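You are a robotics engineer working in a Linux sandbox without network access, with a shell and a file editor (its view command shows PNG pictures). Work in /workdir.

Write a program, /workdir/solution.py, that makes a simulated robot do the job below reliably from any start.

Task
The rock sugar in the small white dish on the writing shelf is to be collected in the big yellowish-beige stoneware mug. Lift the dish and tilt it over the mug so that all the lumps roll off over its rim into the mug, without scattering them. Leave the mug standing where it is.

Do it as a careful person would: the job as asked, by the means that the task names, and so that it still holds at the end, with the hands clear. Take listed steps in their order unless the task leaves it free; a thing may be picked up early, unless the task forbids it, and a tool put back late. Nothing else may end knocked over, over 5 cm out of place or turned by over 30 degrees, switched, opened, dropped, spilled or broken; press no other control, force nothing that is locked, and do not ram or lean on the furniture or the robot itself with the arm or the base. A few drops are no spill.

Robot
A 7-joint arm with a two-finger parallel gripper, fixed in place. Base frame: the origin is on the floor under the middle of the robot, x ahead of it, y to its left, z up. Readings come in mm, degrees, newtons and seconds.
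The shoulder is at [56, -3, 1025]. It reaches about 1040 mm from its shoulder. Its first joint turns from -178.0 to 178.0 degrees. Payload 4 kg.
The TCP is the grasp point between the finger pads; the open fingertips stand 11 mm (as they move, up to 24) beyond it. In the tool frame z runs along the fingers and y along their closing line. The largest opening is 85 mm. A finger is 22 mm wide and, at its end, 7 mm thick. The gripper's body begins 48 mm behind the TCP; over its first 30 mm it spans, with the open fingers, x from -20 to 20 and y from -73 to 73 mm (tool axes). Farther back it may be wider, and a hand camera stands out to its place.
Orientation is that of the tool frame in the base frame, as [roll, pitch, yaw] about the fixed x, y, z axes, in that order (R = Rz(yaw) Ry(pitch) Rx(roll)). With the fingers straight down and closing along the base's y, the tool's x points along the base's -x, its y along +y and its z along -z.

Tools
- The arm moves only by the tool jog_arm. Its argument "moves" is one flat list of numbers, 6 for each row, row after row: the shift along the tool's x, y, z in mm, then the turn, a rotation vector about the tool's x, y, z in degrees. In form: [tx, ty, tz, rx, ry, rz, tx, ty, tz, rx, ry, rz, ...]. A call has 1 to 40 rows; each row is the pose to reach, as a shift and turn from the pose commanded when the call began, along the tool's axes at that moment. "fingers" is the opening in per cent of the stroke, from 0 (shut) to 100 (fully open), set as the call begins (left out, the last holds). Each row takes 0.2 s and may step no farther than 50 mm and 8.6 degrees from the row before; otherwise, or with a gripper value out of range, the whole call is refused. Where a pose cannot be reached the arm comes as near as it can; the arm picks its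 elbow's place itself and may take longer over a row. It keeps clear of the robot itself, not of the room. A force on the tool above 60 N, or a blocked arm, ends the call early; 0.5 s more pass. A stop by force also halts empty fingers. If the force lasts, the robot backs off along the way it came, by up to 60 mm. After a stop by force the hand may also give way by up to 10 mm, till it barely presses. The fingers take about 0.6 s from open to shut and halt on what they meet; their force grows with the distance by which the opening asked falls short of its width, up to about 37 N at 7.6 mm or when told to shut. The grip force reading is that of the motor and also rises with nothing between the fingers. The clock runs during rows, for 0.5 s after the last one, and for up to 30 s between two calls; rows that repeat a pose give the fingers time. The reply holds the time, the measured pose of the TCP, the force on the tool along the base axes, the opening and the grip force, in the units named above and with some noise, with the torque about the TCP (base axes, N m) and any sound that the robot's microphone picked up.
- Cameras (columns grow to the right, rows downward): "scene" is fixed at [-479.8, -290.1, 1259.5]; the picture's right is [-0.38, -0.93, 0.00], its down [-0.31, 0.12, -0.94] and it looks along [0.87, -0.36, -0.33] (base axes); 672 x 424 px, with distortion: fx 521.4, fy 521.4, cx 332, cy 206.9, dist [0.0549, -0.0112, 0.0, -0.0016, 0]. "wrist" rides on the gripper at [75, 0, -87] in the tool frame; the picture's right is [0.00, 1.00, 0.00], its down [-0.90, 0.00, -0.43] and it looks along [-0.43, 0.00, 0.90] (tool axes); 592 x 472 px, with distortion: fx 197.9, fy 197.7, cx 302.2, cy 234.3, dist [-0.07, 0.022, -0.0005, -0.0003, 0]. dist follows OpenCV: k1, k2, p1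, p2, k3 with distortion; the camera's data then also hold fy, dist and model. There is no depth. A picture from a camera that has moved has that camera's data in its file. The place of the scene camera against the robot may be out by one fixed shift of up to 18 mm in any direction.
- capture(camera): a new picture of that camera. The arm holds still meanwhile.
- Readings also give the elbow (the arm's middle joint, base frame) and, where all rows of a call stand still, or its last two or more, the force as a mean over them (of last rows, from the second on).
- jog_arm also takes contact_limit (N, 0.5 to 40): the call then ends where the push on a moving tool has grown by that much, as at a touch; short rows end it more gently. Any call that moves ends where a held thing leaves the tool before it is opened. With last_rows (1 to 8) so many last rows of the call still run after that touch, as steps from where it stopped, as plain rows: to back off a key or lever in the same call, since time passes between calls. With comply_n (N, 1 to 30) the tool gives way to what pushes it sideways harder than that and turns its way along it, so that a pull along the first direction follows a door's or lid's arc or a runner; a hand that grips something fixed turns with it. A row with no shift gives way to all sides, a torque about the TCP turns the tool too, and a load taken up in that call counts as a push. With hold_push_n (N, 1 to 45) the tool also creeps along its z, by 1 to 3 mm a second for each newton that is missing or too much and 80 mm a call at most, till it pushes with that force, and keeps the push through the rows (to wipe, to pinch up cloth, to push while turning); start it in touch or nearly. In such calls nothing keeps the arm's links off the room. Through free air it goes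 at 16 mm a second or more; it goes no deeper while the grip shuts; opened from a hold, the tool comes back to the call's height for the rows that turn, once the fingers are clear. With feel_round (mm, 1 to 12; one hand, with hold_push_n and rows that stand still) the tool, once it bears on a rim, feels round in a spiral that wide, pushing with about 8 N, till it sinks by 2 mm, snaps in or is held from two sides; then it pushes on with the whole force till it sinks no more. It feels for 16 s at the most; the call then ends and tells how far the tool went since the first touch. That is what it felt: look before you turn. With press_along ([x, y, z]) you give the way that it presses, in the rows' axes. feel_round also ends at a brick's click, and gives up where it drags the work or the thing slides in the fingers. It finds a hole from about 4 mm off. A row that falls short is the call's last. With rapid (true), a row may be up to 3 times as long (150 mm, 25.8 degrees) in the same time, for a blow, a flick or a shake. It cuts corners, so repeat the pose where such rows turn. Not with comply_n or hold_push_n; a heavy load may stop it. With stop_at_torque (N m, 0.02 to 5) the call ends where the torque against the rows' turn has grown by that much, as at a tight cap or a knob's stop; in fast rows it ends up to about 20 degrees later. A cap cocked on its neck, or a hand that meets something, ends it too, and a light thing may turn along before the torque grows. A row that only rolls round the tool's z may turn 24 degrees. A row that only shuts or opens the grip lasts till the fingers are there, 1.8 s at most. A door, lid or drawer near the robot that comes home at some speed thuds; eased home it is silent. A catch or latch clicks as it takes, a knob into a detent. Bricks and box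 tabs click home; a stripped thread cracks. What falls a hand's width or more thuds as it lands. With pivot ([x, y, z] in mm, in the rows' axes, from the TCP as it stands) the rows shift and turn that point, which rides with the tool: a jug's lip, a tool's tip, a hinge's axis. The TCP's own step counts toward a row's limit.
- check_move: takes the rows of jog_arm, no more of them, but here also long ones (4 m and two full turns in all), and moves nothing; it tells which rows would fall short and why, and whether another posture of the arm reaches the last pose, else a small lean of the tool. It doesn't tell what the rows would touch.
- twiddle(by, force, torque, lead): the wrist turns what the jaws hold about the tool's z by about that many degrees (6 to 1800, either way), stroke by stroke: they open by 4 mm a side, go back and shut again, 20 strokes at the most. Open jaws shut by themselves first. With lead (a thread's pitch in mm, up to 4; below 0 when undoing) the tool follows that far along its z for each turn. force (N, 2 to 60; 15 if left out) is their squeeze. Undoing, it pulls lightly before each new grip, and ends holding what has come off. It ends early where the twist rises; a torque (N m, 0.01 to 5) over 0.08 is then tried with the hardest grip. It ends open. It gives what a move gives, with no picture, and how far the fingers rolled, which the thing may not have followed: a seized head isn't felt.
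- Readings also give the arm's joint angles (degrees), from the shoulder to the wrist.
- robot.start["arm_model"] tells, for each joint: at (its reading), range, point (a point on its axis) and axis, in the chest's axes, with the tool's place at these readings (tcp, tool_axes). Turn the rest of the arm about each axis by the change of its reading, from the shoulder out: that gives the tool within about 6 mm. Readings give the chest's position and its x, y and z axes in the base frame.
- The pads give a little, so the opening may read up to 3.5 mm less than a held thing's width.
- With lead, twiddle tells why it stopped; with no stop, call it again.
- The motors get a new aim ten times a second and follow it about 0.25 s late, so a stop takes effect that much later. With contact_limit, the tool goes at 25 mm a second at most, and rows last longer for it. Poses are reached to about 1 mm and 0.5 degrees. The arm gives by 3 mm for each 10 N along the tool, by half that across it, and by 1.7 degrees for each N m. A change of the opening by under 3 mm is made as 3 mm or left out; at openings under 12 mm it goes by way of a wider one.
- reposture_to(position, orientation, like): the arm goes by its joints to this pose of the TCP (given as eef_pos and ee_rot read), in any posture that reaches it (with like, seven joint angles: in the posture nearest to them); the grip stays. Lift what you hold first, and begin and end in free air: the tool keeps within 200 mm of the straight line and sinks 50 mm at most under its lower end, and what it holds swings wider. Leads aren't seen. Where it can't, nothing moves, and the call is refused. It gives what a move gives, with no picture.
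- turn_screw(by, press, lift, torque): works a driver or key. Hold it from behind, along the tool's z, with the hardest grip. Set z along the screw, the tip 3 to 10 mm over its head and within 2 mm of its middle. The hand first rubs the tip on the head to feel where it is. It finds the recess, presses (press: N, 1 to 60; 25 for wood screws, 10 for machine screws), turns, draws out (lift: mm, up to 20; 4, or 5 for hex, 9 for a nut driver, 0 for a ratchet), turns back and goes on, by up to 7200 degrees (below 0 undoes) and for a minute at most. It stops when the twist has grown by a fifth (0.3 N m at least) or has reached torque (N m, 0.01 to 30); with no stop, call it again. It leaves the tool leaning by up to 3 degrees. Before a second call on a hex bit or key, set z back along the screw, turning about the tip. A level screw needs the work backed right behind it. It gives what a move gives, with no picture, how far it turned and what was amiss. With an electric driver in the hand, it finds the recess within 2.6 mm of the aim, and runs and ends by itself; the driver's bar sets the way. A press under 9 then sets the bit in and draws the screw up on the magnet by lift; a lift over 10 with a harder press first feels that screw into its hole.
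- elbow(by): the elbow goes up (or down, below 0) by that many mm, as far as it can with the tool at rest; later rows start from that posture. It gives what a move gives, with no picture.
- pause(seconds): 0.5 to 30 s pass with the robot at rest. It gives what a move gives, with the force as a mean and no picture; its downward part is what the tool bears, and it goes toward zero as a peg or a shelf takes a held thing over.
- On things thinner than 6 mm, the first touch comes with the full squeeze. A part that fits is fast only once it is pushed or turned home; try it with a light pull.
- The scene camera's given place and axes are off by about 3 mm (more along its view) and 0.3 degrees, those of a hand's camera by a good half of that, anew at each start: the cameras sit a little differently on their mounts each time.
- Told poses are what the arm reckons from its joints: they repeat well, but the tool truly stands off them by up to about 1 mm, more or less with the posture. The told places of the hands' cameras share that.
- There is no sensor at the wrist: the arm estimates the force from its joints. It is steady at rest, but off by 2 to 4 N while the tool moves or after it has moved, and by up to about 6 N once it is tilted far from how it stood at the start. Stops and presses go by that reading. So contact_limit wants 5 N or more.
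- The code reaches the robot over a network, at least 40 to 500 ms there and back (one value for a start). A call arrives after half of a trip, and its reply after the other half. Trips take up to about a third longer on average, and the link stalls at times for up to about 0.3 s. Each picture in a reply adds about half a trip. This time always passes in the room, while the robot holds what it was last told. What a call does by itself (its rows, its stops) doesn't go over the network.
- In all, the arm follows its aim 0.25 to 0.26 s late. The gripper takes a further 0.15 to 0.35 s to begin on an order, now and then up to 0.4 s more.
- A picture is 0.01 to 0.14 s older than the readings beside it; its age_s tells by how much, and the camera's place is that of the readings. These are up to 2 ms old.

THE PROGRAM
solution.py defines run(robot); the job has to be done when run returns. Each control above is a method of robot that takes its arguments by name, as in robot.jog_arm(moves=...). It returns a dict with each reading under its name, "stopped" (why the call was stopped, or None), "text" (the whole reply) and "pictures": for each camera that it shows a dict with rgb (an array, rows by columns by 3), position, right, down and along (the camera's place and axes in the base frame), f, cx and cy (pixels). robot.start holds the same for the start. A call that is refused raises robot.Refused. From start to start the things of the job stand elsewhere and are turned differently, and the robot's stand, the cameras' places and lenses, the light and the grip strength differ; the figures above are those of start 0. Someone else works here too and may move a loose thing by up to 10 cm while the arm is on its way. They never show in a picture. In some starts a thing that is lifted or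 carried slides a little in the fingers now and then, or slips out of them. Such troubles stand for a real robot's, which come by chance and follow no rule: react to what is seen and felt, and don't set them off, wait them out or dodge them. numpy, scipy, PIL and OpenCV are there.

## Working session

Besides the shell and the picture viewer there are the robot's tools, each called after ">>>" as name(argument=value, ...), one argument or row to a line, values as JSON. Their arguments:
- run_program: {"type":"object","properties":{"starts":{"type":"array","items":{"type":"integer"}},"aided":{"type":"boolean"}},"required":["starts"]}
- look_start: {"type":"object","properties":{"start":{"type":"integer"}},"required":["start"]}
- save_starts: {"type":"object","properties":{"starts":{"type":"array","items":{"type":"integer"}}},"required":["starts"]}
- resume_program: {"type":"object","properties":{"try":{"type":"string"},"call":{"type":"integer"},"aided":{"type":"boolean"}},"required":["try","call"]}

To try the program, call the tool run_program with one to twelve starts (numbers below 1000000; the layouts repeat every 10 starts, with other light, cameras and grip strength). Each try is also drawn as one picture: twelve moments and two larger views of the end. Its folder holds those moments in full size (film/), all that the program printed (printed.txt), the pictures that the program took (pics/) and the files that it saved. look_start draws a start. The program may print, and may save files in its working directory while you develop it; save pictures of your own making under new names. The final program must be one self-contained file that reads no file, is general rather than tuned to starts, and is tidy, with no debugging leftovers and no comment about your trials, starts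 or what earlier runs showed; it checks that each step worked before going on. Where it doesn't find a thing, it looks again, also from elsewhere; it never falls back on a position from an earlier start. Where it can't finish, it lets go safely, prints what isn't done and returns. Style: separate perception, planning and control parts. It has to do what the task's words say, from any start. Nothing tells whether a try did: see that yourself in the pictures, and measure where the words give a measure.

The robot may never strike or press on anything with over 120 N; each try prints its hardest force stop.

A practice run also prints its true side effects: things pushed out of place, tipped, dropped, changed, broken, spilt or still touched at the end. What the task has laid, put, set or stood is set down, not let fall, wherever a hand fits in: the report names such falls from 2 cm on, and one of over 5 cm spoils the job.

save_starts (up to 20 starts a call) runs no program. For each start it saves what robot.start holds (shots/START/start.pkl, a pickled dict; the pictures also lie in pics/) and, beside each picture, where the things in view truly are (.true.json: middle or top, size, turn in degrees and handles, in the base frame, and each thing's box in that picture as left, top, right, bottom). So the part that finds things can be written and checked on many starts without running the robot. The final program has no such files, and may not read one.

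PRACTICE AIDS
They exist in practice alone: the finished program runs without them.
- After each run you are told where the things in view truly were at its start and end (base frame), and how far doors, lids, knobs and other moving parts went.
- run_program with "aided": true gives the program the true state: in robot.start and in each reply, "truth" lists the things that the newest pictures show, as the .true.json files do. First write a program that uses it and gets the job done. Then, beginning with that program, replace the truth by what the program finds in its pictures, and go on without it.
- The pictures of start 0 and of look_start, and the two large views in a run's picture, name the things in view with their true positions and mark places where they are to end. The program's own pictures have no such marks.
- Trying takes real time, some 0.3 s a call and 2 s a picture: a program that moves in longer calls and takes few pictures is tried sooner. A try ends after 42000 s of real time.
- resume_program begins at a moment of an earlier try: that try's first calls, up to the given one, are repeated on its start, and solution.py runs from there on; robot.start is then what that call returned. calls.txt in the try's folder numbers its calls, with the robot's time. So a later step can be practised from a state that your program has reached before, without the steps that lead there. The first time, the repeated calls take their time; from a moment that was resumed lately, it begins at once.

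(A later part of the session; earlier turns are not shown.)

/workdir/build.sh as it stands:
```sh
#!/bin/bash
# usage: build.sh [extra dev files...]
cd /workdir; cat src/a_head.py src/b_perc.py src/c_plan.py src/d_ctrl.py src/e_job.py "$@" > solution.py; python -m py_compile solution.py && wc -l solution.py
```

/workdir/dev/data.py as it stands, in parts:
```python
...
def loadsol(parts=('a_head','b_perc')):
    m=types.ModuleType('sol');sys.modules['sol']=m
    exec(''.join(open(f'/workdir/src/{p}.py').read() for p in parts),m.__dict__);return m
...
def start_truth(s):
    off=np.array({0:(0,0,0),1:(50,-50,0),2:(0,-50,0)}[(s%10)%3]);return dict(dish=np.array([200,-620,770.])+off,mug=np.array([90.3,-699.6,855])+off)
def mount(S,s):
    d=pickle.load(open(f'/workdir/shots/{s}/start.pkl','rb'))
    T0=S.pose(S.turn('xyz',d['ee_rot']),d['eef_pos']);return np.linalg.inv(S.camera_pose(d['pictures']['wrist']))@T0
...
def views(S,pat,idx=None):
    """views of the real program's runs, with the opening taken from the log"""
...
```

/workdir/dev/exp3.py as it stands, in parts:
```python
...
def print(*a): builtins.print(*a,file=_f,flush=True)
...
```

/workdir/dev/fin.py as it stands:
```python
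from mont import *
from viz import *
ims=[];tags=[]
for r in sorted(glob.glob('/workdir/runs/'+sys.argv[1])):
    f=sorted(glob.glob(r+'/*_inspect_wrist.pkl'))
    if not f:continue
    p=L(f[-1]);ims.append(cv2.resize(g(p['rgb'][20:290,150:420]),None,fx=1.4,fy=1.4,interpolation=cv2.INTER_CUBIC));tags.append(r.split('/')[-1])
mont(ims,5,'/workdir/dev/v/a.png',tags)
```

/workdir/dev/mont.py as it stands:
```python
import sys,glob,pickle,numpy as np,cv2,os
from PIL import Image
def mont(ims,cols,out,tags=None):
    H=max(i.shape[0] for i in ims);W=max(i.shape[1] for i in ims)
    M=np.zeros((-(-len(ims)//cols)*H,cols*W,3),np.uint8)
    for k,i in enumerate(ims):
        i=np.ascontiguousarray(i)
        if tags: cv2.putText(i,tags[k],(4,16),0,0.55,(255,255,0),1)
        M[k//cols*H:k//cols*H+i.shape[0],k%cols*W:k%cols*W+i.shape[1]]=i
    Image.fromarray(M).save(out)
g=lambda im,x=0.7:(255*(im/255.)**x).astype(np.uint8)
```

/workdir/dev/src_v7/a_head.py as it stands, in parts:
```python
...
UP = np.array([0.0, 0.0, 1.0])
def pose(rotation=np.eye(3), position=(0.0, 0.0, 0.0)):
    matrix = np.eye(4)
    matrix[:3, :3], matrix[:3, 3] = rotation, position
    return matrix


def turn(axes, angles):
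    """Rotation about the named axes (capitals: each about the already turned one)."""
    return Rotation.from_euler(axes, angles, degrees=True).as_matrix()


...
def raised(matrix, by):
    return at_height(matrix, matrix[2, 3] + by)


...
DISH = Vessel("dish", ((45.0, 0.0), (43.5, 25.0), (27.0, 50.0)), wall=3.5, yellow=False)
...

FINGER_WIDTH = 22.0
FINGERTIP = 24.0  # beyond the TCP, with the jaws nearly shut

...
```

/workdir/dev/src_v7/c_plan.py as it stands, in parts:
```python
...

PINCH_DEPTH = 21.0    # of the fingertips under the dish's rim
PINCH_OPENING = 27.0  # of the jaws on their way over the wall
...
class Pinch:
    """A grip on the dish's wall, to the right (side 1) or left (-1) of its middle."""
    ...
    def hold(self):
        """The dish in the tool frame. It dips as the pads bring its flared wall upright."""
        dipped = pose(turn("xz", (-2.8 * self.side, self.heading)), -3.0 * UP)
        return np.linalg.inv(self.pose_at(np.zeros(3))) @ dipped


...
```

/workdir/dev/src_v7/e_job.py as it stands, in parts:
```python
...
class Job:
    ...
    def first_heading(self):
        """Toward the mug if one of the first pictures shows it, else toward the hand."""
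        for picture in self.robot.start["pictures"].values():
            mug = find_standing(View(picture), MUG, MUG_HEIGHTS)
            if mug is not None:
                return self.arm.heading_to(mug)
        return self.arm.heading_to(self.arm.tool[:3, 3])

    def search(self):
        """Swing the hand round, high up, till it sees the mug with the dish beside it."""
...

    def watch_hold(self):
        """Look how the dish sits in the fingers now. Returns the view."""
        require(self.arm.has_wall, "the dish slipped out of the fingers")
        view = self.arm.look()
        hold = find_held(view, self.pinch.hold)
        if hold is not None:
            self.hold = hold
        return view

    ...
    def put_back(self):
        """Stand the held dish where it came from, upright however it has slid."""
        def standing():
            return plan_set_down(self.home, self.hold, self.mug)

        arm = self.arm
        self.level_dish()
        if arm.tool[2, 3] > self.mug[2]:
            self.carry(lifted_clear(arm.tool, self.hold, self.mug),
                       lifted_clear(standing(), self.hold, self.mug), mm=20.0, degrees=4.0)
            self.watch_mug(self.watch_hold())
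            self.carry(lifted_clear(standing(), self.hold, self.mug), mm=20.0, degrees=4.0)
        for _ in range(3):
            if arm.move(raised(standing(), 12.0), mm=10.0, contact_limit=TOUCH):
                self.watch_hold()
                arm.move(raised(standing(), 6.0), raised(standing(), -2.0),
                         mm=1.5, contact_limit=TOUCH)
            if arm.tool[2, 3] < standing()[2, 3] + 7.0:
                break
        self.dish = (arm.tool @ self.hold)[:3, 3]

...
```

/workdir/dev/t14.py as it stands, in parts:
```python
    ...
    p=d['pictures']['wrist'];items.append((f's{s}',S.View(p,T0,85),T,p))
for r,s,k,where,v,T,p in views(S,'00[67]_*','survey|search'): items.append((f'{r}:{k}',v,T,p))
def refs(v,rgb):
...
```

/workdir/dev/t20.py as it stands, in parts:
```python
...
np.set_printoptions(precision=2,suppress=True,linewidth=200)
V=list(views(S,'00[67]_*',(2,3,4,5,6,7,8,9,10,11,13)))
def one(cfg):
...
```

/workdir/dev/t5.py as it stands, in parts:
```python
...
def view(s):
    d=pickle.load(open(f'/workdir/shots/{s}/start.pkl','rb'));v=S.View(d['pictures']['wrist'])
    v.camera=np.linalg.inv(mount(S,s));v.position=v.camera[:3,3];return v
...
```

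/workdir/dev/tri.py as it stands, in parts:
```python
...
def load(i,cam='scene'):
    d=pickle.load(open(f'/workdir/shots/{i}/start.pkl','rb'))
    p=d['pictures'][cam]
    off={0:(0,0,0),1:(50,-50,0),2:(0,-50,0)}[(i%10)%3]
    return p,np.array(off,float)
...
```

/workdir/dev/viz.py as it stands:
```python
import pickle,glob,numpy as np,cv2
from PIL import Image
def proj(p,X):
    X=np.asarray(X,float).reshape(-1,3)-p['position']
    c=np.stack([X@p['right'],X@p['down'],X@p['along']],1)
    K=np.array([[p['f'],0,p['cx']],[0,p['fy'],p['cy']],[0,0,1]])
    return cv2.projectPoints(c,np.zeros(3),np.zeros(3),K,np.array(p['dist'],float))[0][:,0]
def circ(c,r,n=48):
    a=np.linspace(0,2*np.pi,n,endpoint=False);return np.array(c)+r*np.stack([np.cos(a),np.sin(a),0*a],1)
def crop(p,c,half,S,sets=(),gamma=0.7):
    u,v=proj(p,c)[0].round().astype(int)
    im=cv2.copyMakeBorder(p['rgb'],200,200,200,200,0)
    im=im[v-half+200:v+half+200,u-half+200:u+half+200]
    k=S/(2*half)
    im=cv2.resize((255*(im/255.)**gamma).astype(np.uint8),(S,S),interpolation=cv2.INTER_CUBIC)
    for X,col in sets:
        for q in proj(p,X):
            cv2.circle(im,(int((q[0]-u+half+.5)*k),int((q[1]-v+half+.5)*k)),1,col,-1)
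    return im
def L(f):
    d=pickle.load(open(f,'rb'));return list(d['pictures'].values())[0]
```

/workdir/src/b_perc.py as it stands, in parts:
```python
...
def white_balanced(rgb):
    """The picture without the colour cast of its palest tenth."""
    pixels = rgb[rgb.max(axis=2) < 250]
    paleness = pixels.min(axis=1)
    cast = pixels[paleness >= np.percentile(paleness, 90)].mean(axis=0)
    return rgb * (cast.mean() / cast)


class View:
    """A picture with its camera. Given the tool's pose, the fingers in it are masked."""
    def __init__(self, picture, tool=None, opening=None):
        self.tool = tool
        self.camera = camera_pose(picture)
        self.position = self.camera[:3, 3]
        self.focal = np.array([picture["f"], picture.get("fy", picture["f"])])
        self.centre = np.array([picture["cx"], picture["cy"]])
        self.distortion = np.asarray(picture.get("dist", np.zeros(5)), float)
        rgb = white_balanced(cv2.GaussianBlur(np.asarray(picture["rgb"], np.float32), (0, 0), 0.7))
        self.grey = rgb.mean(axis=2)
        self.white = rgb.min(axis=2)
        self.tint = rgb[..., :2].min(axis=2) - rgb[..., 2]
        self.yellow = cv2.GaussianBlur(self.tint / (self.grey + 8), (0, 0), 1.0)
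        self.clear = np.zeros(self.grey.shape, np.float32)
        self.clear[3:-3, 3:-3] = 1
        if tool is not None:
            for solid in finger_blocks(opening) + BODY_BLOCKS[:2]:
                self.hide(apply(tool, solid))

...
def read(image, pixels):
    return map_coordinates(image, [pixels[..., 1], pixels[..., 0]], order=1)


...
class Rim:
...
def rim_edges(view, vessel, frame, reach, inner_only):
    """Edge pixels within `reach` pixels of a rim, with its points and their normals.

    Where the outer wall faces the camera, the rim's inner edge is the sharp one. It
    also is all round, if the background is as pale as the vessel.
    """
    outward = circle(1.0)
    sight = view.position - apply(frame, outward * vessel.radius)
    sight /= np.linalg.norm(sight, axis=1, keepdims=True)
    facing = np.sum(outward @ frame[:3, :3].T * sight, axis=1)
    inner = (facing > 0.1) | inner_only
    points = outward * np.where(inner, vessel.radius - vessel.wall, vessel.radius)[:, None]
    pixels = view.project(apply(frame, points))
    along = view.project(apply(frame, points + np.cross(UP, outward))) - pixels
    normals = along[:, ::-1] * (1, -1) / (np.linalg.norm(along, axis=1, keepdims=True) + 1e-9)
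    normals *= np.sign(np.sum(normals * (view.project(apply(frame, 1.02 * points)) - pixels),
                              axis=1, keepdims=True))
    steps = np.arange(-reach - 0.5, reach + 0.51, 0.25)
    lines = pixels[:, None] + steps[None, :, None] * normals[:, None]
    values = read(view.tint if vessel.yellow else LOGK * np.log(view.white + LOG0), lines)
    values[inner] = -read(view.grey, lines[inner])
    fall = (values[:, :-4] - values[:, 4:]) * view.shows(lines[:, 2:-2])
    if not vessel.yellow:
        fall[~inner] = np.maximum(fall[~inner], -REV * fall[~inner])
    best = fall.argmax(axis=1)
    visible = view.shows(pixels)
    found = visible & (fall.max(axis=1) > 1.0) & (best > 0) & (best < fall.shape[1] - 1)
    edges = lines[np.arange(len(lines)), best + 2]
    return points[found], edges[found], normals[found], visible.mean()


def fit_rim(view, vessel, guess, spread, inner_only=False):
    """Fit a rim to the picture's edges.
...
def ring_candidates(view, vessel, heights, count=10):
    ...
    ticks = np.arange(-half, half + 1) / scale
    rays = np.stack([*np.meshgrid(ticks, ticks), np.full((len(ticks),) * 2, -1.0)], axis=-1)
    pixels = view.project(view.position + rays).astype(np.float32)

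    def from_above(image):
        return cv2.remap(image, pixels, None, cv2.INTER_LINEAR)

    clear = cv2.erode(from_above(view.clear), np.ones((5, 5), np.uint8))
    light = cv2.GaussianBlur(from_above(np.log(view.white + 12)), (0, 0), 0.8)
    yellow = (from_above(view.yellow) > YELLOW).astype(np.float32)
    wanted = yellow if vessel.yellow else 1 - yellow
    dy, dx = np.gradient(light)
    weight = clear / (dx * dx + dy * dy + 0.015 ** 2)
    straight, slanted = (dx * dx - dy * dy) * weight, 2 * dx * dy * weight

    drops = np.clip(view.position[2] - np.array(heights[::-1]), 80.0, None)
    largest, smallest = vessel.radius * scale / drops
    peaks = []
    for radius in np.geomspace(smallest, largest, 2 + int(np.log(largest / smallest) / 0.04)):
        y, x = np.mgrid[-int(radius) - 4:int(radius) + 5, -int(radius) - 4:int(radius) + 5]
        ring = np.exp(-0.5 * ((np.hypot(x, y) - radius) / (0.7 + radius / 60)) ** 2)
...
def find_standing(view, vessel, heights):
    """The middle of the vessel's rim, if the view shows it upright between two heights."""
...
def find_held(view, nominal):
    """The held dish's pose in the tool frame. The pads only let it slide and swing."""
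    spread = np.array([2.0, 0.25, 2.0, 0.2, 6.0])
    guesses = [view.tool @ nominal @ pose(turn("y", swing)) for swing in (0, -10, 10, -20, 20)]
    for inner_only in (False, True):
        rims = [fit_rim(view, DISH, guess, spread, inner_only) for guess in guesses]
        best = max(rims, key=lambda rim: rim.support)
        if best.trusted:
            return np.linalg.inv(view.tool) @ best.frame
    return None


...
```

View /workdir/dev/v/a.png

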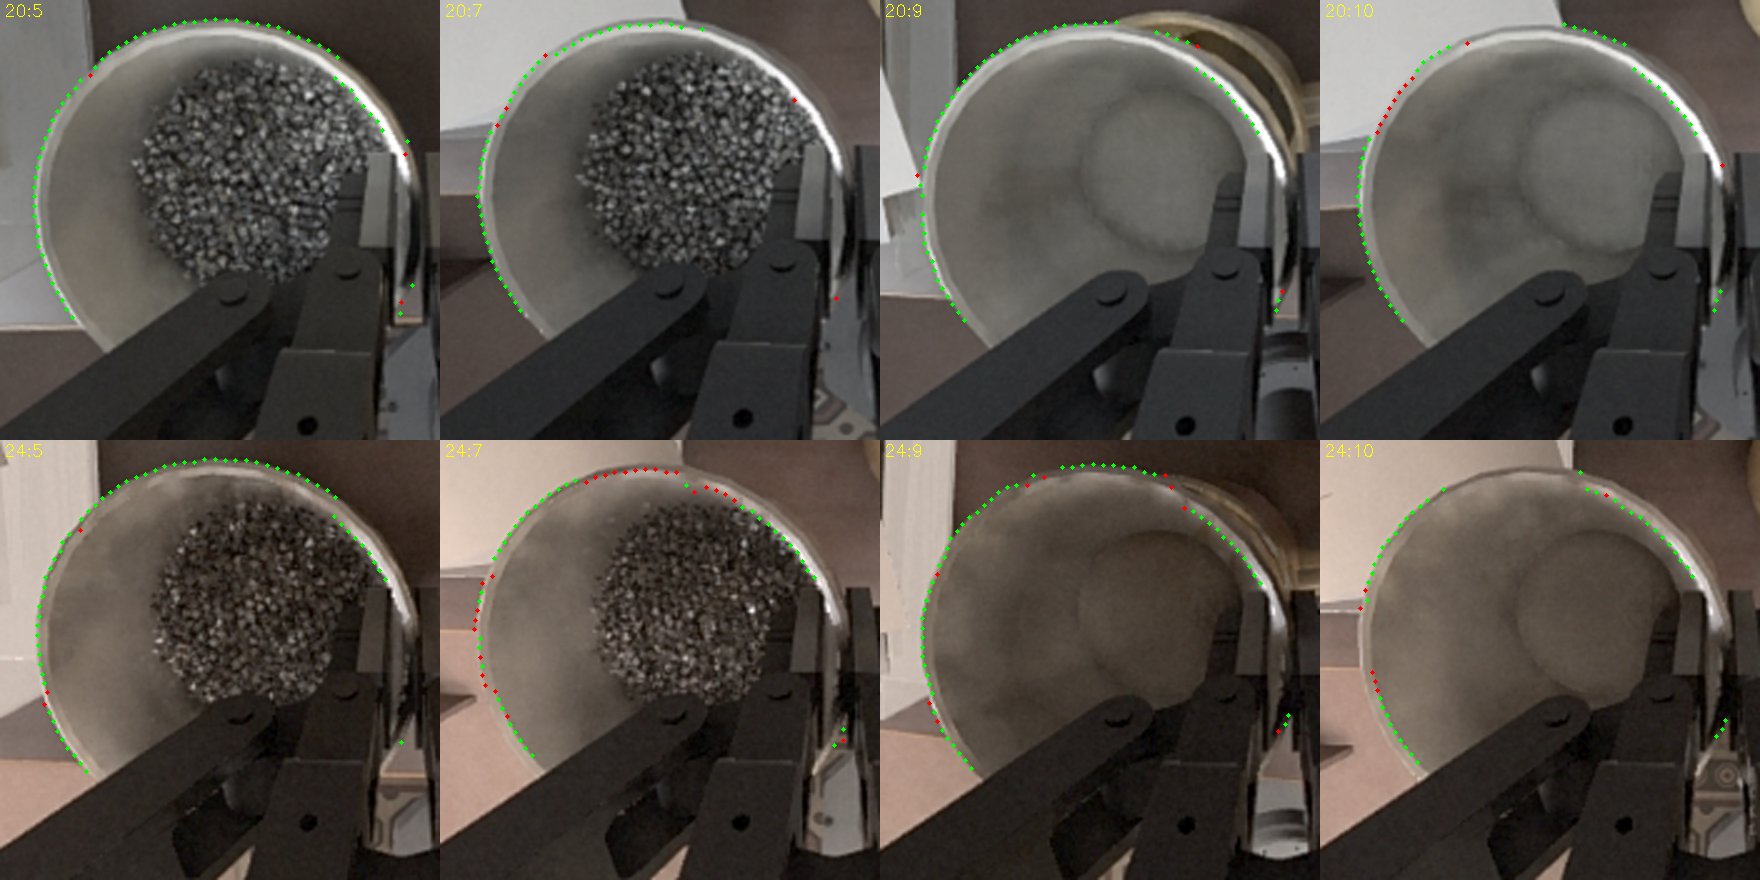

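```bash
cd /workdir; python - <<'E'
p='src/b_perc.py';s=open(p).read()
s=s.replace('''    values = read(view.tint if vessel.yellow else LOGK * np.log(view.white + LOG0), lines)
''','''    values = read(view.tint if vessel.yellow else view.pale, lines)
''').replace('''        fall[~inner] = np.maximum(fall[~inner], -REV * fall[~inner])
''','''        fall[~inner] = np.maximum(fall[~inner], -0.4 * fall[~inner])
''').replace('''        self.white = rgb.min(axis=2)
''','''        self.white = rgb.min(axis=2)
        self.pale = 100 * np.log(self.white + 12)
''').replace('''from_above(np.log(view.white + 12))''','''from_above(view.pale)''').replace('0.015 ** 2','1.5 ** 2')
s=s.replace('''    Where the outer wall faces the camera, the rim's inner edge is the sharp one. It
    also is all round, if the background is as pale as the vessel.
''','''    Where the outer wall faces the camera, the rim's inner edge is the sharp one. It
    also is all round, if the background is as pale as the vessel. A background that
    is paler than the dish counts as a weaker edge.
''')
s=s.replace('''    guesses = [view.tool @ nominal @ pose(turn("y", swing)) for swing in (0, -10, 10, -20, 20)]
    for inner_only in (False, True):
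        rims = [fit_rim(view, DISH, guess, spread, inner_only) for guess in guesses]
        best = max(rims, key=lambda rim: rim.support)
        if best.trusted:
            return np.linalg.inv(view.tool) @ best.frame
    return None
''','''    rims = [fit_rim(view, DISH, view.tool @ nominal @ pose(turn("y", swing)), spread, inner_only)
            for swing in (0, -10, 10, -20, 20) for inner_only in (False, True)]
    best = max(rims, key=lambda rim: rim.support)
    return np.linalg.inv(view.tool) @ best.frame if best.trusted else None
''')
s=s.replace(".mean(axis=0)\n    return rgb * (cast",".mean(axis=0) + 1\n    return rgb * (cast")
open(p,'w').write(s)
p='src/c_plan.py';s=open(p).read()
s=s.replace('PINCH_DEPTH = 21.0 ','PINCH_DEPTH = 22.5 ').replace('-3.0 * UP)','-2.0 * UP)')
open(p,'w').write(s)
p='src/e_job.py';s=open(p).read()
s=s.replace('raised(standing(), -2.0)','raised(standing(), -4.0)')
open(p,'w').write(s)
p='src/a_head.py';s=open(p).read()
s=s.replace('FINGER_WIDTH = 22.0\n','')
open(p,'w').write(s)
E
cd dev; cat > t22.py <<'E'
from data import *
from multiprocessing import Pool
S=loadsol(('a_head','b_perc','c_plan'))
np.set_printoptions(precision=1,suppress=True,linewidth=200)
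def f(x,t):return 'None' if x is None else str(x-t)
def start(s):
    d=pickle.load(open(f'/workdir/shots/{s}/start.pkl','rb'));T=start_truth(s);o=f'{s}'
    for c in('scene','wrist'):
        o+=f' {c} '+f(S.find_standing(S.View(d['pictures'][c]),S.MUG,(550,1000)),T['mug'])
    return o
V=list(views(S,'00[67]_*'))
def one(i):
    r,s,k,where,v,T,p=V[i]
    if 'watch_hold' in where:
        H=S.Pinch(0,20,1).hold;h=S.find_held(v,H)
        if h is None:return s,k,'None'
        D=np.linalg.inv(H)@h;return s,k,f'{D[0,3]:.0f},{D[2,3]:.0f}/{Rot.from_matrix(D[:3,:3]).as_rotvec(degrees=True)[1]:.0f}'
    if re.search('survey|search',where):
        return s,k,'m'+f(S.find_standing(v,S.MUG,(550,1000) if k==1 else (830,880)),T['mug'])+'d'+f(S.find_standing(v,S.DISH,(745,795)),T['dish'])
    return s,k,''
with Pool(2) as p:
    R=p.map(one,range(len(V)))
    for s in sorted({x[0] for x in R}):print(s,' '.join(re.sub(r'\s+',' ',x[2]) for x in R if x[0]==s))
    for o in p.map(start,list(range(100,140))):print(o)
E
python t22.py
```

```text
1 m[ 3. -1.6 2.7]d[1.1 0.3 8.6] m[1.6 0.2 3.5]d[-1.5 1.6 12.5]   -1,3/0 -1,-0/1 -1,0/-0 -1,-0/1 -1,-0/-2 -2,0/-3 -2,0/-2  m[ 1.3 -0.7 3.3]d[-1.3 2.9 12.9]
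10 m[ 1.3 -0.2 -0. ]d[0.6 1.3 4.3] m[0.5 0.6 0.8]d[-1. 1.9 6.5]   -1,3/0 -1,-0/1 -1,0/-0 -1,1/0 -1,0/-0 -1,1/-1 -1,0/0  m[1.8 0.3 1.2]d[1.5 1.4 6.9]
20 m[-0.2 2.5 4.7]d[-1.5 2.1 7.6] m[0.2 1.8 3.5]d[-1.2 2. 7.7]   -3,3/1 -3,0/1 -3,0/-0 -3,-0/1 -3,0/0 -3,1/0 -3,0/0  m[0.1 2.5 3.3]d[-1. 7.4 7.7]
21 m[ 0.7 -2.7 3.8]d[ 1.9 3.3 11.8] m[-1.1 -1.2 1.1]d[-3.7 -0.7 5.5]   -2,2/1 -2,-0/1 -2,-0/0 -2,-0/1 -2,-0/0 -2,-0/0 -2,-0/0  m[-1.2 -1.2 1.2]d[-5.2 -0. 4.8]
22 m[ 1.1 -2.5 -0.4]d[-0.1 -1.5 4.3] m[ 1. -0.9 0.7]d[-0.8 -0.4 6.8]   0,3/1 -0,1/1 -0,1/0 -0,2/-5 -0,0/-4 -0,1/-2 -0,-0/-4  m[ 1.2 -1.1 0.7]d[0.5 0.2 6.3]
23 m[ 2.4 -0.7 -1.1]d[-0.4 0.1 2.8] m[ 2. -0. -1.2]d[-0.3 0.8 4.7]   -1,5/3 -2,2/3 -2,4/-3 -2,3/-5 -3,-0/-18 -4,-2/-17 -4,-3/-17  m[ 1.8 -0.2 -1.2]d[-0.9 0.9 4. ]
24 m[ 1.7 -0.7 -0.7]d[ 1.5 -2.5 -1.2] m[ 1.7 -1.2 -0.7]d[ 1.4 -2.4 -1.7]   -1,2/0 -1,-1/1 -2,-0/-1 -0,1/1 -2,-1/-1 -2,0/-1 -1,-1/0  m[ 1.9 -1. -0.6]d[ 1.7 -8.9 -0.2]
25 m[ 3.4 -1.2 -5.3]d[0.5 2.9 0.6] m[ 3.7 1.2 -1. ]d[0.6 2.3 2.6]   -3,-1/1 -3,-2/-0 -5,-2/-3 -3,1/-2 -3,-2/-4 -5,-2/-3 -3,-1/-1  m[ 3.7 1.3 -0.6]d[2.6 5.5 2.7]
26 m[ 4.1 -3. -5.2]d[1.5 0.3 4.6] m[ 2.6 -0.3 -1.7]d[0.5 1.4 7. ]   -2,3/2 -3,2/1 -3,1/-2 -2,2/-1 -2,0/-0 -2,4/-4 -3,1/-1  m[ 2.6 -0.3 -0.9]d[-0.1 1.8 7.2] m[ 2.8 -0.6 -1.1]d[1.5 0.2 2.8] m[ 2.7 0.6 -1.5]d[1.1 1.6 2.4] m[ 1.9 -1.4 -1.2]d[1.3 0.1 7.6] m[3.6 1.6 3.8]d[ 0. -0.3 8.7]
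27 m[ 6.8 1. -0.2]d[4.9 1.3 2.7] m[ 4.3 -0.3 -1.3]d[2.3 1.2 5.2]   -2,4/-1 -3,2/-2 -3,6/-5 -3,4/-3 -3,2/-2 -3,5/-4 -3,2/-2  m[ 4.7 0.2 -0.3]d[3.3 4.6 6. ]
28 m[ 1.8 -0.9 -4.8]d[0.5 3.2 3.6] m[ 0.8 1.1 -1.8]d[-0.8 1.7 4.1]   -3,1/0 -4,-0/0 -4,1/-1 -3,1/2 -4,0/-0 -4,0/-1 -4,-0/-0  m[ 0.8 0.9 -3.1]d[1.7 7.3 4. ]
29 m[ 1. -2.9 -1.3]d[-0.1 -1.6 3.6] m[ 1.4 -1.3 0.9]d[-0.3 -1.3 5.4]   0,3/1 -0,1/0 0,-1/-2 0,1/-2 -1,0/-6 -1,-1/-9 -1,-2/-8  m[ 1.6 -1. 1. ]d[-2.5 -1.2 5.3]
100 scene [ 3.3 -5.7  8. ] wrist [ 0.7 -1.5  1.2]
101 scene [19. -2.  6.] wrist [0.3 0.3 0.9]
102 scene [-2.   1.9 14.6] wrist None
103 scene None wrist [ 1.8  0.7 -6. ]
104 scene [-5.2  3.3  6.4] wrist [-2.3 -1.6  3. ]
105 scene None wrist [-1.8 -1.   3.9]
106 scene [-5.9 -1.6 17.2] wrist [-2.  -0.9  3.9]
107 scene [1.7 5.3 6.2] wrist None
108 scene None wrist [ 1.3 -1.6 -1.4]
109 scene [8.  1.6 8.7] wrist [ 0.  -0.3 -2.9]
110 scene [19.9  1.6 12.3] wrist [ 0.4  3.7 -0.2]
111 scene [ 3.6  7.5 13. ] wrist [ 2.  -3.1 -3. ]
112 scene None wrist [-1.6  1.1  2.7]
113 scene None wrist [ 2.2 -0.6 -0.5]
114 scene [-4.6 -2.2 12.1] wrist [-2.2 -1.   0. ]
115 scene [ 7.9 -0.4 14.3] wrist [ 0.6  3.3 -2.5]
116 scene [ 4.3 11.9  9.6] wrist [-3.8 -2.9 -2.1]
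117 scene None wrist [-2.6 -2.7 -1.5]
118 scene [ 5.9 -2.2  7.3] wrist [ 2.7 -1.  -1.2]
119 scene [-3.2  9.3  9.5] wrist [-0.6  1.2  0.1]
120 scene None wrist [ 1.3 -0.2  6. ]
121 scene None wrist [ 1.  -0.4 -1.2]
122 scene [7.7 5.5 9.4] wrist [-1.6 -0.7  3.3]
123 scene [ 6.3  6.5 16.6] wrist [ 0.2 -5.3 -5.1]
124 scene [-9.4  3.1 11.3] wrist [-2.1 -0.   2.5]
125 scene [1.5 5.  3.9] wrist [-0.1  2.  -0.5]
126 scene None wrist [ 0.4 -0.8 -3.1]
127 scene [-4.1 -3.6  9.7] wrist [ 2.3 -0.7 -0.8]
128 scene [2.2 1.1 3.7] wrist [-0.7 -1.3 -0.1]
129 scene [ 4.4 -6.1  5.1] wrist [ 3.3 -2.1  0.4]
130 scene [ 9.8 -3.2  3. ] wrist None
131 scene [13.8 -3.4 20.8] wrist None
132 scene [3.6 1.7 5.8] wrist [-0.5 -2.5  1.8]
133 scene None wrist [ 0.5 -1.1 -4.1]
134 scene None wrist None
135 scene [ 0.9 -6.4 12.6] wrist [-0.2 -1.6 -1.9]
136 scene None wrist [-1.2 -0.7  3.6]
137 scene [5.6 5.7 9.5] wrist [ 2.9 -2.  -3.1]
138 scene None wrist [ 1.5  1.2 -0.1]
139 scene None wrist [-1.4  1.3  0.3]
```

```bash
cd /workdir; ./build.sh dev/spy.py
```

```text
928 solution.py
```

>>> run_program(
  starts=[110,119,134,129,115,30,31,32,33,34,35,36],
)

```text
start 110: the program ran to its end; ended at 94 s after 42 calls; force stops 0; side effects: none; picture: runs/010_start110/film.png
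truly, at the start (base frame, mm): sugar dish middle [200.0, -620.0, 745.0], turned -90.0 degrees; stoneware mug middle [74.0, -704.0, 787.0], turned -165.0 degrees; crumpled wrapper middle [-418.0, -591.0, 1151.0], turned 180.0 degrees
truly, at the end (base frame, mm): sugar dish middle [198.0, -619.0, 745.0], turned -94.0 degrees; stoneware mug middle [74.0, -704.0, 787.0], turned -165.0 degrees; pencil middle [148.0, -834.0, 809.0], turned -29.0 degrees; pen middle [200.0, -836.0, 795.0], turned -152.0 degrees; marker pen middle [177.0, -833.0, 791.0], turned 17.0 degrees; pen middle [151.0, -865.0, 795.0], turned 29.0 degrees; pencil middle [203.0, -865.0, 809.0], turned 150.0 degrees; booklet middle [369.0, -757.0, 786.0], turned -173.0 degrees; booklet middle [370.0, -759.0, 782.0], turned -173.0 degrees; envelope middle [-79.0, -755.0, 742.0], turned 7.0 degrees; envelope middle [-80.0, -753.0, 741.0], turned 1.0 degrees; booklet middle [-77.0, -754.0, 737.0], turned 1.0 degrees; booklet middle [-71.0, -750.0, 729.0], turned -3.0 degrees; pen pot middle [175.0, -850.0, 769.0], turned -90.0 degrees; pen middle [174.0, -878.0, 795.0], turned 91.0 degrees; envelope middle [-79.0, -754.0, 732.0], turned 7.0 degrees
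Done: the sugar is in the mug and the dish is back in its place.

start 119: the program ran to its end; ended at 97 s after 41 calls; force stops 0; side effects: none; picture: runs/010_start119/film.png
truly, at the start (base frame, mm): sugar dish middle [200.0, -620.0, 745.0], turned -90.0 degrees; stoneware mug middle [74.0, -704.0, 787.0], turned -165.0 degrees
truly, at the end (base frame, mm): sugar dish middle [195.0, -618.0, 745.0], turned -89.0 degrees; stoneware mug middle [74.0, -704.0, 787.0], turned -165.0 degrees; pencil middle [148.0, -834.0, 809.0], turned -29.0 degrees; pen middle [200.0, -836.0, 795.0], turned -152.0 degrees; marker pen middle [178.0, -833.0, 791.0], turned 17.0 degrees; pen middle [151.0, -865.0, 795.0], turned 29.0 degrees; pencil middle [203.0, -865.0, 809.0], turned 150.0 degrees; booklet middle [370.0, -757.0, 786.0], turned -173.0 degrees; envelope middle [-79.0, -755.0, 742.0], turned 7.0 degrees; envelope middle [-80.0, -753.0, 741.0], turned 1.0 degrees; booklet middle [370.0, -759.0, 782.0], turned -173.0 degrees; booklet middle [-76.0, -754.0, 737.0], turned 1.0 degrees; booklet middle [-71.0, -750.0, 729.0], turned -3.0 degrees; pen pot middle [176.0, -850.0, 769.0], turned -90.0 degrees; envelope middle [-79.0, -754.0, 732.0], turned 7.0 degrees; pen middle [174.0, -878.0, 795.0], turned 91.0 degrees
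Done: the sugar is in the mug and the dish is back in its place.

start 134: the program ran to its end; ended at 95 s after 40 calls; force stops 0; side effects: none; picture: runs/010_start134/film.png
truly, at the start (base frame, mm): sugar dish middle [250.0, -670.0, 745.0], turned -90.0 degrees; stoneware mug middle [124.0, -754.0, 787.0], turned -165.0 degrees
truly, at the end (base frame, mm): sugar dish middle [249.0, -670.0, 745.0], turned -89.0 degrees; stoneware mug middle [124.0, -754.0, 787.0], turned -165.0 degrees; pencil middle [198.0, -884.0, 809.0], turned -29.0 degrees; pen middle [250.0, -886.0, 795.0], turned -152.0 degrees; marker pen middle [227.0, -883.0, 791.0], turned 17.0 degrees; pen middle [201.0, -915.0, 795.0], turned 29.0 degrees; pencil middle [253.0, -915.0, 809.0], turned 150.0 degrees; envelope middle [-29.0, -805.0, 742.0], turned 7.0 degrees; envelope middle [-30.0, -803.0, 741.0], turned 1.0 degrees; booklet middle [419.0, -807.0, 786.0], turned -173.0 degrees; booklet middle [-27.0, -804.0, 737.0], turned 1.0 degrees; booklet middle [-21.0, -800.0, 729.0], turned -3.0 degrees; booklet middle [420.0, -809.0, 782.0], turned -173.0 degrees; pen pot middle [225.0, -900.0, 769.0], turned -90.0 degrees; envelope middle [-29.0, -804.0, 732.0], turned 7.0 degrees; pen middle [224.0, -928.0, 795.0], turned 91.0 degrees
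Done: the sugar is in the mug and the dish is back in its place.

start 129: the program ran to its end; ended at 92 s after 41 calls; force stops 0; side effects: none; picture: runs/010_start129/film.png
truly, at the start (base frame, mm): sugar dish middle [200.0, -620.0, 745.0], turned -90.0 degrees; stoneware mug middle [74.0, -704.0, 787.0], turned -165.0 degrees
truly, at the end (base frame, mm): sugar dish middle [200.0, -617.0, 745.0], turned -85.0 degrees; stoneware mug middle [74.0, -704.0, 787.0], turned -165.0 degrees; pencil middle [148.0, -834.0, 809.0], turned -29.0 degrees; pen middle [200.0, -836.0, 795.0], turned -152.0 degrees; marker pen middle [178.0, -833.0, 791.0], turned 17.0 degrees; pen middle [151.0, -865.0, 795.0], turned 29.0 degrees; pencil middle [203.0, -865.0, 809.0], turned 150.0 degrees; booklet middle [370.0, -757.0, 786.0], turned -173.0 degrees; booklet middle [370.0, -759.0, 782.0], turned -173.0 degrees; envelope middle [-79.0, -755.0, 742.0], turned 7.0 degrees; envelope middle [-80.0, -753.0, 741.0], turned 1.0 degrees; booklet middle [-76.0, -754.0, 737.0], turned 1.0 degrees; booklet middle [-71.0, -750.0, 729.0], turned -3.0 degrees; pen pot middle [176.0, -850.0, 769.0], turned -90.0 degrees; pen middle [174.0, -878.0, 795.0], turned 91.0 degrees; envelope middle [-79.0, -754.0, 732.0], turned 7.0 degrees
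Done: the sugar is in the mug and the dish is back in its place.

start 115: the program ran to its end; ended at 92 s after 41 calls; force stops 0; side effects: none; picture: runs/010_start115/film.png
truly, at the start (base frame, mm): sugar dish middle [200.0, -670.0, 745.0], turned -90.0 degrees; stoneware mug middle [74.0, -754.0, 787.0], turned -165.0 degrees
truly, at the end (base frame, mm): sugar dish middle [195.0, -671.0, 745.0], turned -89.0 degrees; stoneware mug middle [74.0, -754.0, 787.0], turned -165.0 degrees; pencil middle [148.0, -884.0, 809.0], turned -29.0 degrees; pen middle [200.0, -886.0, 795.0], turned -152.0 degrees; marker pen middle [177.0, -883.0, 791.0], turned 17.0 degrees; pen middle [151.0, -915.0, 795.0], turned 29.0 degrees; pencil middle [203.0, -915.0, 809.0], turned 150.0 degrees; booklet middle [369.0, -807.0, 786.0], turned -173.0 degrees; booklet middle [370.0, -809.0, 782.0], turned -173.0 degrees; envelope middle [-79.0, -805.0, 742.0], turned 7.0 degrees; envelope middle [-80.0, -803.0, 741.0], turned 1.0 degrees; booklet middle [-77.0, -804.0, 737.0], turned 1.0 degrees; booklet middle [-71.0, -800.0, 729.0], turned -3.0 degrees; pen pot middle [175.0, -900.0, 769.0], turned -90.0 degrees; pen middle [174.0, -928.0, 795.0], turned 91.0 degrees; envelope middle [-79.0, -804.0, 732.0], turned 7.0 degrees
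Done: the sugar is in the mug and the dish is back in its place.

start 30: the program ran to its end; ended at 90 s after 40 calls; force stops 0; side effects: none; picture: runs/010_start30/film.png
truly, at the start (base frame, mm): sugar dish middle [200.0, -620.0, 745.0], turned -90.0 degrees; stoneware mug middle [74.0, -704.0, 787.0], turned -165.0 degrees; crumpled wrapper middle [-418.0, -591.0, 1151.0], turned 180.0 degrees
truly, at the end (base frame, mm): sugar dish middle [198.0, -622.0, 745.0], turned -92.0 degrees; stoneware mug middle [74.0, -704.0, 787.0], turned -165.0 degrees; pencil middle [148.0, -834.0, 809.0], turned -29.0 degrees; pen middle [200.0, -836.0, 795.0], turned -152.0 degrees; marker pen middle [177.0, -833.0, 791.0], turned 17.0 degrees; pen middle [151.0, -865.0, 795.0], turned 29.0 degrees; pencil middle [203.0, -865.0, 809.0], turned 150.0 degrees; booklet middle [369.0, -757.0, 786.0], turned -173.0 degrees; booklet middle [370.0, -759.0, 782.0], turned -173.0 degrees; envelope middle [-79.0, -755.0, 742.0], turned 7.0 degrees; envelope middle [-80.0, -753.0, 741.0], turned 1.0 degrees; pen pot middle [175.0, -850.0, 769.0], turned -90.0 degrees; booklet middle [-77.0, -754.0, 737.0], turned 1.0 degrees; booklet middle [-71.0, -750.0, 729.0], turned -3.0 degrees; pen middle [174.0, -878.0, 795.0], turned 91.0 degrees; letter middle [380.0, -770.0, 789.0], its own corners [[434.0, -596.0, 789.0], [234.0, -661.0, 789.0], [326.0, -944.0, 786.0], [525.0, -879.0, 785.0]], 100% lying open
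Done: the sugar is in the mug and the dish is back in its place.

start 31: the program ran to its end; ended at 105 s after 41 calls; force stops 0; side effects: none; picture: runs/010_start31/film.png
truly, at the start (base frame, mm): sugar dish middle [250.0, -670.0, 745.0], turned -90.0 degrees; stoneware mug middle [124.0, -754.0, 787.0], turned -165.0 degrees; crumpled wrapper middle [-368.0, -641.0, 1151.0], turned 180.0 degrees
truly, at the end (base frame, mm): sugar dish middle [247.0, -673.0, 745.0], turned -91.0 degrees; stoneware mug middle [124.0, -754.0, 787.0], turned -165.0 degrees; pencil middle [198.0, -884.0, 809.0], turned -29.0 degrees; pen middle [250.0, -886.0, 795.0], turned -152.0 degrees; marker pen middle [227.0, -883.0, 791.0], turned 17.0 degrees; pen middle [201.0, -915.0, 795.0], turned 29.0 degrees; pencil middle [253.0, -915.0, 809.0], turned 150.0 degrees; envelope middle [-29.0, -805.0, 742.0], turned 7.0 degrees; envelope middle [-30.0, -803.0, 741.0], turned 1.0 degrees; booklet middle [419.0, -807.0, 786.0], turned -173.0 degrees; booklet middle [-27.0, -804.0, 737.0], turned 1.0 degrees; booklet middle [-21.0, -800.0, 729.0], turned -3.0 degrees; booklet middle [420.0, -809.0, 782.0], turned -173.0 degrees; pen pot middle [225.0, -900.0, 769.0], turned -90.0 degrees; envelope middle [-29.0, -804.0, 732.0], turned 7.0 degrees; pen middle [224.0, -928.0, 795.0], turned 91.0 degrees
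Done: the sugar is in the mug and the dish is back in its place.

start 32: the program ran to its end; ended at 91 s after 41 calls; force stops 0; side effects: none; picture: runs/010_start32/film.png
truly, at the start (base frame, mm): sugar dish middle [200.0, -670.0, 745.0], turned -90.0 degrees; stoneware mug middle [74.0, -754.0, 787.0], turned -165.0 degrees
truly, at the end (base frame, mm): sugar dish middle [198.0, -668.0, 745.0], turned -88.0 degrees; stoneware mug middle [74.0, -754.0, 787.0], turned -165.0 degrees; pencil middle [148.0, -884.0, 809.0], turned -29.0 degrees; pen middle [200.0, -886.0, 795.0], turned -152.0 degrees; marker pen middle [178.0, -883.0, 791.0], turned 17.0 degrees; pen middle [151.0, -915.0, 795.0], turned 29.0 degrees; pencil middle [203.0, -915.0, 809.0], turned 150.0 degrees; booklet middle [370.0, -807.0, 786.0], turned -173.0 degrees; booklet middle [370.0, -809.0, 782.0], turned -173.0 degrees; envelope middle [-79.0, -805.0, 742.0], turned 7.0 degrees; envelope middle [-80.0, -803.0, 741.0], turned 1.0 degrees; booklet middle [-76.0, -804.0, 737.0], turned 1.0 degrees; booklet middle [-71.0, -800.0, 729.0], turned -3.0 degrees; pen pot middle [176.0, -900.0, 769.0], turned -90.0 degrees; pen middle [174.0, -928.0, 795.0], turned 91.0 degrees; letter middle [380.0, -820.0, 789.0], its own corners [[434.0, -646.0, 789.0], [234.0, -711.0, 789.0], [326.0, -994.0, 786.0], [525.0, -929.0, 785.0]], 100% lying open
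Done: the sugar is in the mug and the dish is back in its place.

start 33: the program ran to its end; ended at 88 s after 40 calls; force stops 0; side effects: none; picture: runs/010_start33/film.png
truly, at the start (base frame, mm): sugar dish middle [200.0, -620.0, 745.0], turned -90.0 degrees; stoneware mug middle [74.0, -704.0, 787.0], turned -165.0 degrees; crumpled wrapper middle [-418.0, -591.0, 1151.0], turned 180.0 degrees
truly, at the end (base frame, mm): sugar dish middle [199.0, -621.0, 745.0], turned -89.0 degrees; stoneware mug middle [74.0, -704.0, 787.0], turned -165.0 degrees; pencil middle [148.0, -834.0, 809.0], turned -29.0 degrees; pen middle [200.0, -836.0, 795.0], turned -152.0 degrees; marker pen middle [177.0, -833.0, 791.0], turned 17.0 degrees; pen middle [151.0, -865.0, 795.0], turned 29.0 degrees; pencil middle [203.0, -865.0, 809.0], turned 150.0 degrees; booklet middle [369.0, -757.0, 786.0], turned -173.0 degrees; booklet middle [370.0, -759.0, 782.0], turned -173.0 degrees; envelope middle [-79.0, -755.0, 742.0], turned 7.0 degrees; envelope middle [-80.0, -753.0, 741.0], turned 1.0 degrees; booklet middle [-77.0, -754.0, 737.0], turned 1.0 degrees; pen pot middle [175.0, -850.0, 769.0], turned -90.0 degrees; booklet middle [-71.0, -750.0, 729.0], turned -3.0 degrees; pen middle [174.0, -878.0, 795.0], turned 91.0 degrees; letter middle [380.0, -770.0, 789.0], its own corners [[434.0, -596.0, 789.0], [234.0, -661.0, 789.0], [326.0, -944.0, 786.0], [525.0, -879.0, 785.0]], 100% lying open
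Done: the sugar is in the mug and the dish is back in its place.

start 34: the program ran to its end; ended at 104 s after 41 calls; force stops 0; side effects: none; picture: runs/010_start34/film.png
truly, at the start (base frame, mm): sugar dish middle [250.0, -670.0, 745.0], turned -90.0 degrees; stoneware mug middle [124.0, -754.0, 787.0], turned -165.0 degrees
truly, at the end (base frame, mm): sugar dish middle [251.0, -670.0, 745.0], turned -90.0 degrees; stoneware mug middle [124.0, -754.0, 787.0], turned -165.0 degrees; pencil middle [198.0, -884.0, 809.0], turned -29.0 degrees; pen middle [250.0, -886.0, 795.0], turned -152.0 degrees; marker pen middle [227.0, -883.0, 791.0], turned 17.0 degrees; pen middle [201.0, -915.0, 795.0], turned 29.0 degrees; pencil middle [253.0, -915.0, 809.0], turned 150.0 degrees; booklet middle [419.0, -807.0, 786.0], turned -173.0 degrees; envelope middle [-29.0, -805.0, 742.0], turned 7.0 degrees; envelope middle [-30.0, -803.0, 741.0], turned 1.0 degrees; booklet middle [-27.0, -804.0, 737.0], turned 1.0 degrees; booklet middle [-21.0, -800.0, 729.0], turned -3.0 degrees; booklet middle [420.0, -809.0, 782.0], turned -173.0 degrees; pen pot middle [225.0, -900.0, 769.0], turned -90.0 degrees; pen middle [224.0, -928.0, 795.0], turned 91.0 degrees; envelope middle [-29.0, -804.0, 732.0], turned 7.0 degrees
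Done: the sugar is in the mug and the dish is back in its place.

start 35: the program ran to its end; ended at 92 s after 41 calls; force stops 0; side effects: none; picture: runs/010_start35/film.png
truly, at the start (base frame, mm): sugar dish middle [200.0, -670.0, 745.0], turned -90.0 degrees; stoneware mug middle [74.0, -754.0, 787.0], turned -165.0 degrees; crumpled wrapper middle [-418.0, -641.0, 1151.0], turned 180.0 degrees
truly, at the end (base frame, mm): sugar dish middle [198.0, -668.0, 745.0], turned -90.0 degrees; stoneware mug middle [74.0, -754.0, 787.0], turned -165.0 degrees; pencil middle [148.0, -884.0, 809.0], turned -29.0 degrees; pen middle [200.0, -886.0, 795.0], turned -152.0 degrees; marker pen middle [177.0, -883.0, 791.0], turned 17.0 degrees; pen middle [151.0, -915.0, 795.0], turned 29.0 degrees; pencil middle [203.0, -915.0, 809.0], turned 150.0 degrees; booklet middle [369.0, -807.0, 786.0], turned -173.0 degrees; booklet middle [370.0, -809.0, 782.0], turned -173.0 degrees; envelope middle [-79.0, -805.0, 742.0], turned 7.0 degrees; envelope middle [-80.0, -803.0, 741.0], turned 1.0 degrees; booklet middle [-77.0, -804.0, 737.0], turned 1.0 degrees; pen pot middle [175.0, -900.0, 769.0], turned -90.0 degrees; booklet middle [-71.0, -800.0, 729.0], turned -3.0 degrees; pen middle [174.0, -928.0, 795.0], turned 91.0 degrees; letter middle [380.0, -820.0, 789.0], its own corners [[434.0, -646.0, 789.0], [234.0, -711.0, 789.0], [326.0, -994.0, 786.0], [525.0, -929.0, 785.0]], 100% lying open
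Done: the sugar is in the mug and the dish is back in its place.

start 36: the program ran to its end; ended at 87 s after 40 calls; force stops 0; side effects: none; picture: runs/010_start36/film.png
truly, at the start (base frame, mm): sugar dish middle [200.0, -620.0, 745.0], turned -90.0 degrees; stoneware mug middle [74.0, -704.0, 787.0], turned -165.0 degrees
truly, at the end (base frame, mm): sugar dish middle [198.0, -623.0, 745.0], turned -93.0 degrees; stoneware mug middle [74.0, -704.0, 787.0], turned -165.0 degrees; pencil middle [148.0, -834.0, 809.0], turned -29.0 degrees; pen middle [200.0, -836.0, 795.0], turned -152.0 degrees; marker pen middle [177.0, -833.0, 791.0], turned 17.0 degrees; pen middle [151.0, -865.0, 795.0], turned 29.0 degrees; pencil middle [203.0, -865.0, 809.0], turned 150.0 degrees; booklet middle [369.0, -757.0, 786.0], turned -173.0 degrees; booklet middle [370.0, -759.0, 782.0], turned -173.0 degrees; envelope middle [-79.0, -755.0, 742.0], turned 7.0 degrees; envelope middle [-80.0, -753.0, 741.0], turned 1.0 degrees; pen pot middle [175.0, -850.0, 769.0], turned -90.0 degrees; booklet middle [-77.0, -754.0, 737.0], turned 1.0 degrees; booklet middle [-71.0, -750.0, 729.0], turned -3.0 degrees; pen middle [174.0, -878.0, 795.0], turned 91.0 degrees; letter middle [380.0, -770.0, 789.0], its own corners [[434.0, -596.0, 789.0], [234.0, -661.0, 789.0], [326.0, -944.0, 786.0], [525.0, -879.0, 785.0]], 100% lying open
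Done: the sugar is in the mug and the dish is back in its place.
```

```bash
cd /workdir/dev; python summ.py '010_*'; python fin.py '010_*'
```

```text
010_start110 pinch ['-15,20.0,1'] dz ['770.7', '767.9'] held 1/2 -1/1 -0/6 -0/-8 3/-1 -13/-19 None w ['6.1'] 3.5 sh ['0.001', '0.4069'] sup 0.84/1.00T 0.99/0.83T 1.00/0.75T 0.82/1.00T 0.72/0.75T 0.74/1.00F J [' -62   78   29  110  -28 -106  108'] None: 0
        83.7 withdraw/put_back {'moves': 11, 'contact_limit': 7.0} [ 158.3 -617.   782.9] w 3.5 F [-0.4 -1.2  4.1] [-79  58   7  62  -9  61  -7] stopped in row 11: the force on the tool changed by as much as was asked; the commanded pose now lies on the row's line, as far along as the tool got stopped in row 11: the force on the tool 
010_start115 pinch ['-15,20.0,1'] dz ['767.4', '766.'] held 1/3 -1/5 -1/6 -3/6 -2/-2 -2/-2 -1/-4 w ['6.4'] 5.3 sh ['0.0017', '0.4674'] sup 0.83/1.00T 0.93/0.84T 0.83/0.75T 0.82/1.00T 0.62/0.77T 0.84/1.00T J ['-59  73  35 107 -20 -86 110'] None: 0
        80.8 withdraw/put_back {'moves': 12, 'contact_limit': 7.0} [ 155.5 -665.1  769.5] w 5.3 F [-1.5  1.9  3.2] [-80  56   1  71   2  40 -15] stopped in row 12: the force on the tool changed by as much as was asked; the commanded pose now lies on the row's line, as far along as the tool got stopped in row 12: the force on the tool 
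010_start119 pinch ['-15,20.0,1'] dz ['771.7', '769.4'] held 4/1 -1/2 -1/-2 -1/-5 -1/-6 -1/-6 -1/-6 w ['6.0'] 5.2 sh ['0.0', '0.4875'] sup 0.88/1.00T 1.00/0.83T 0.93/0.74T 0.83/1.00T 0.74/0.65T 0.73/1.00T J [' -63   77   26  110  -26 -106  112'] None: 0
010_start129 pinch ['-15,20.0,1'] dz ['770.9', '768.4'] held 3/-1 1/-2 2/-4 1/-2 1/-2 -1/-2 1/-2 w ['5.9'] 5.6 sh ['0.0', '0.4867'] sup 0.74/1.00T 1.00/0.83T 0.97/0.74T 0.68/1.00T 0.93/0.62T 0.72/1.00T J ['-55  80  39 112 -29 -97 101'] None: 0
        81.1 withdraw/put_back {'moves': 12, 'contact_limit': 7.0} [ 160.4 -612.6  770.5] w 5.9 F [-1.   0.8 -1.4] [-80  49  -1  89  10  24 -21] stopped in row 12: the force on the tool changed by as much as was asked; the commanded pose now lies on the row's line, as far along as the tool got stopped in row 12: the force on the tool 
010_start134 pinch ['-15,20.0,1'] dz ['772.2', '768.7'] held 2/-0 1/-1 1/-1 2/-1 0/-0 0/-1 1/-1 w ['5.6'] 5.3 sh ['0.0007', '0.5649'] sup 0.88/1.00T 1.00/0.83T 0.97/0.74T 0.80/1.00T 0.91/0.62T 0.82/1.00T J ['-67  73  18 102 -15 -96 124'] None: 2
010_start30 pinch ['-15,20.0,1'] dz ['775.4', '773.6'] held 4/-0 1/0 0/0 3/-2 1/-0 1/0 0/0 w ['5.5'] 5.1 sh ['0.0', '0.5547'] sup 0.84/1.00T 1.00/0.83T 0.98/0.75T 0.70/1.00T 0.86/0.61T 0.81/1.00T J ['-54  80  40 113 -30 -97  99'] None: 0
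010_start31 pinch ['-15,20.0,1'] dz ['769.1', '767.4'] held 4/-3 2/-3 2/-3 0/-8 -2/-9 -2/-12 -3/-12 w ['5.6'] 4.4 sh ['0.0016', '0.5923'] sup 0.70/1.00T 1.00/0.83T 0.96/0.74T 0.78/1.00T 0.82/0.60T 0.80/1.00T J ['-54  82  38 100 -31 -93 103'] None: 0
010_start32 pinch ['-15,20.0,1'] dz ['770.6', '768.9'] held 1/1 -2/0 -0/-9 1/-9 -2/-6 -2/-9 -2/-10 w ['6.0'] 5.3 sh ['0.0023', '0.6746'] sup 0.89/1.00T 1.00/0.82T 1.00/0.75T 0.88/1.00T 1.00/0.61T 0.73/1.00T J ['-57  82  40 100 -32 -93 102'] None: 0
010_start33 pinch ['-15,20.0,1'] dz ['771.', '769.5'] held 4/0 1/-0 -0/1 1/-1 1/-1 0/0 1/-0 w ['6.0'] 5.6 sh ['0.0', '0.7808'] sup 0.87/1.00T 1.00/0.82T 0.97/0.74T 0.78/1.00T 0.93/0.63T 0.81/1.00T J ['-57  77  34 113 -27 -99 105'] None: 0
010_start34 pinch ['-15,20.0,1'] dz ['775.4', '773.4'] held -1/1 -1/-0 1/-3 -4/-8 -7/-13 -7/-13 -7/-13 w ['5.1'] 4.0 sh ['0.0008', '0.4721'] sup 0.88/1.00T 1.00/0.82T 0.98/0.75T 0.81/1.00T 0.91/0.58T 0.78/1.00T J [' -63   77   24  101  -22 -101  115'] None: 0
010_start35 pinch ['-15,20.0,1'] dz ['772.6', '770.7'] held 3/0 -0/1 -0/-0 1/-8 0/-12 0/-12 0/-11 w ['6.0'] 4.8 sh ['0.0', '0.3848'] sup 0.83/1.00T 1.00/0.83T 0.98/0.75T 0.79/1.00T 0.87/0.62T 0.64/1.00T J ['-53  86  47 102 -35 -89  96'] None: 0
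010_start36 pinch ['-15,20.0,1'] dz ['773.5', '771.3'] held 3/-0 0/0 -1/-0 2/-2 -0/-0 -1/-0 -1/0 w ['5.6'] 5.2 sh ['0.0', '0.4602'] sup 0.87/1.00T 1.00/0.83T 0.99/0.74T 0.79/1.00T 0.89/0.62T 0.78/1.00T J [' -63   75   27  113  -22 -103  112'] None: 1
```

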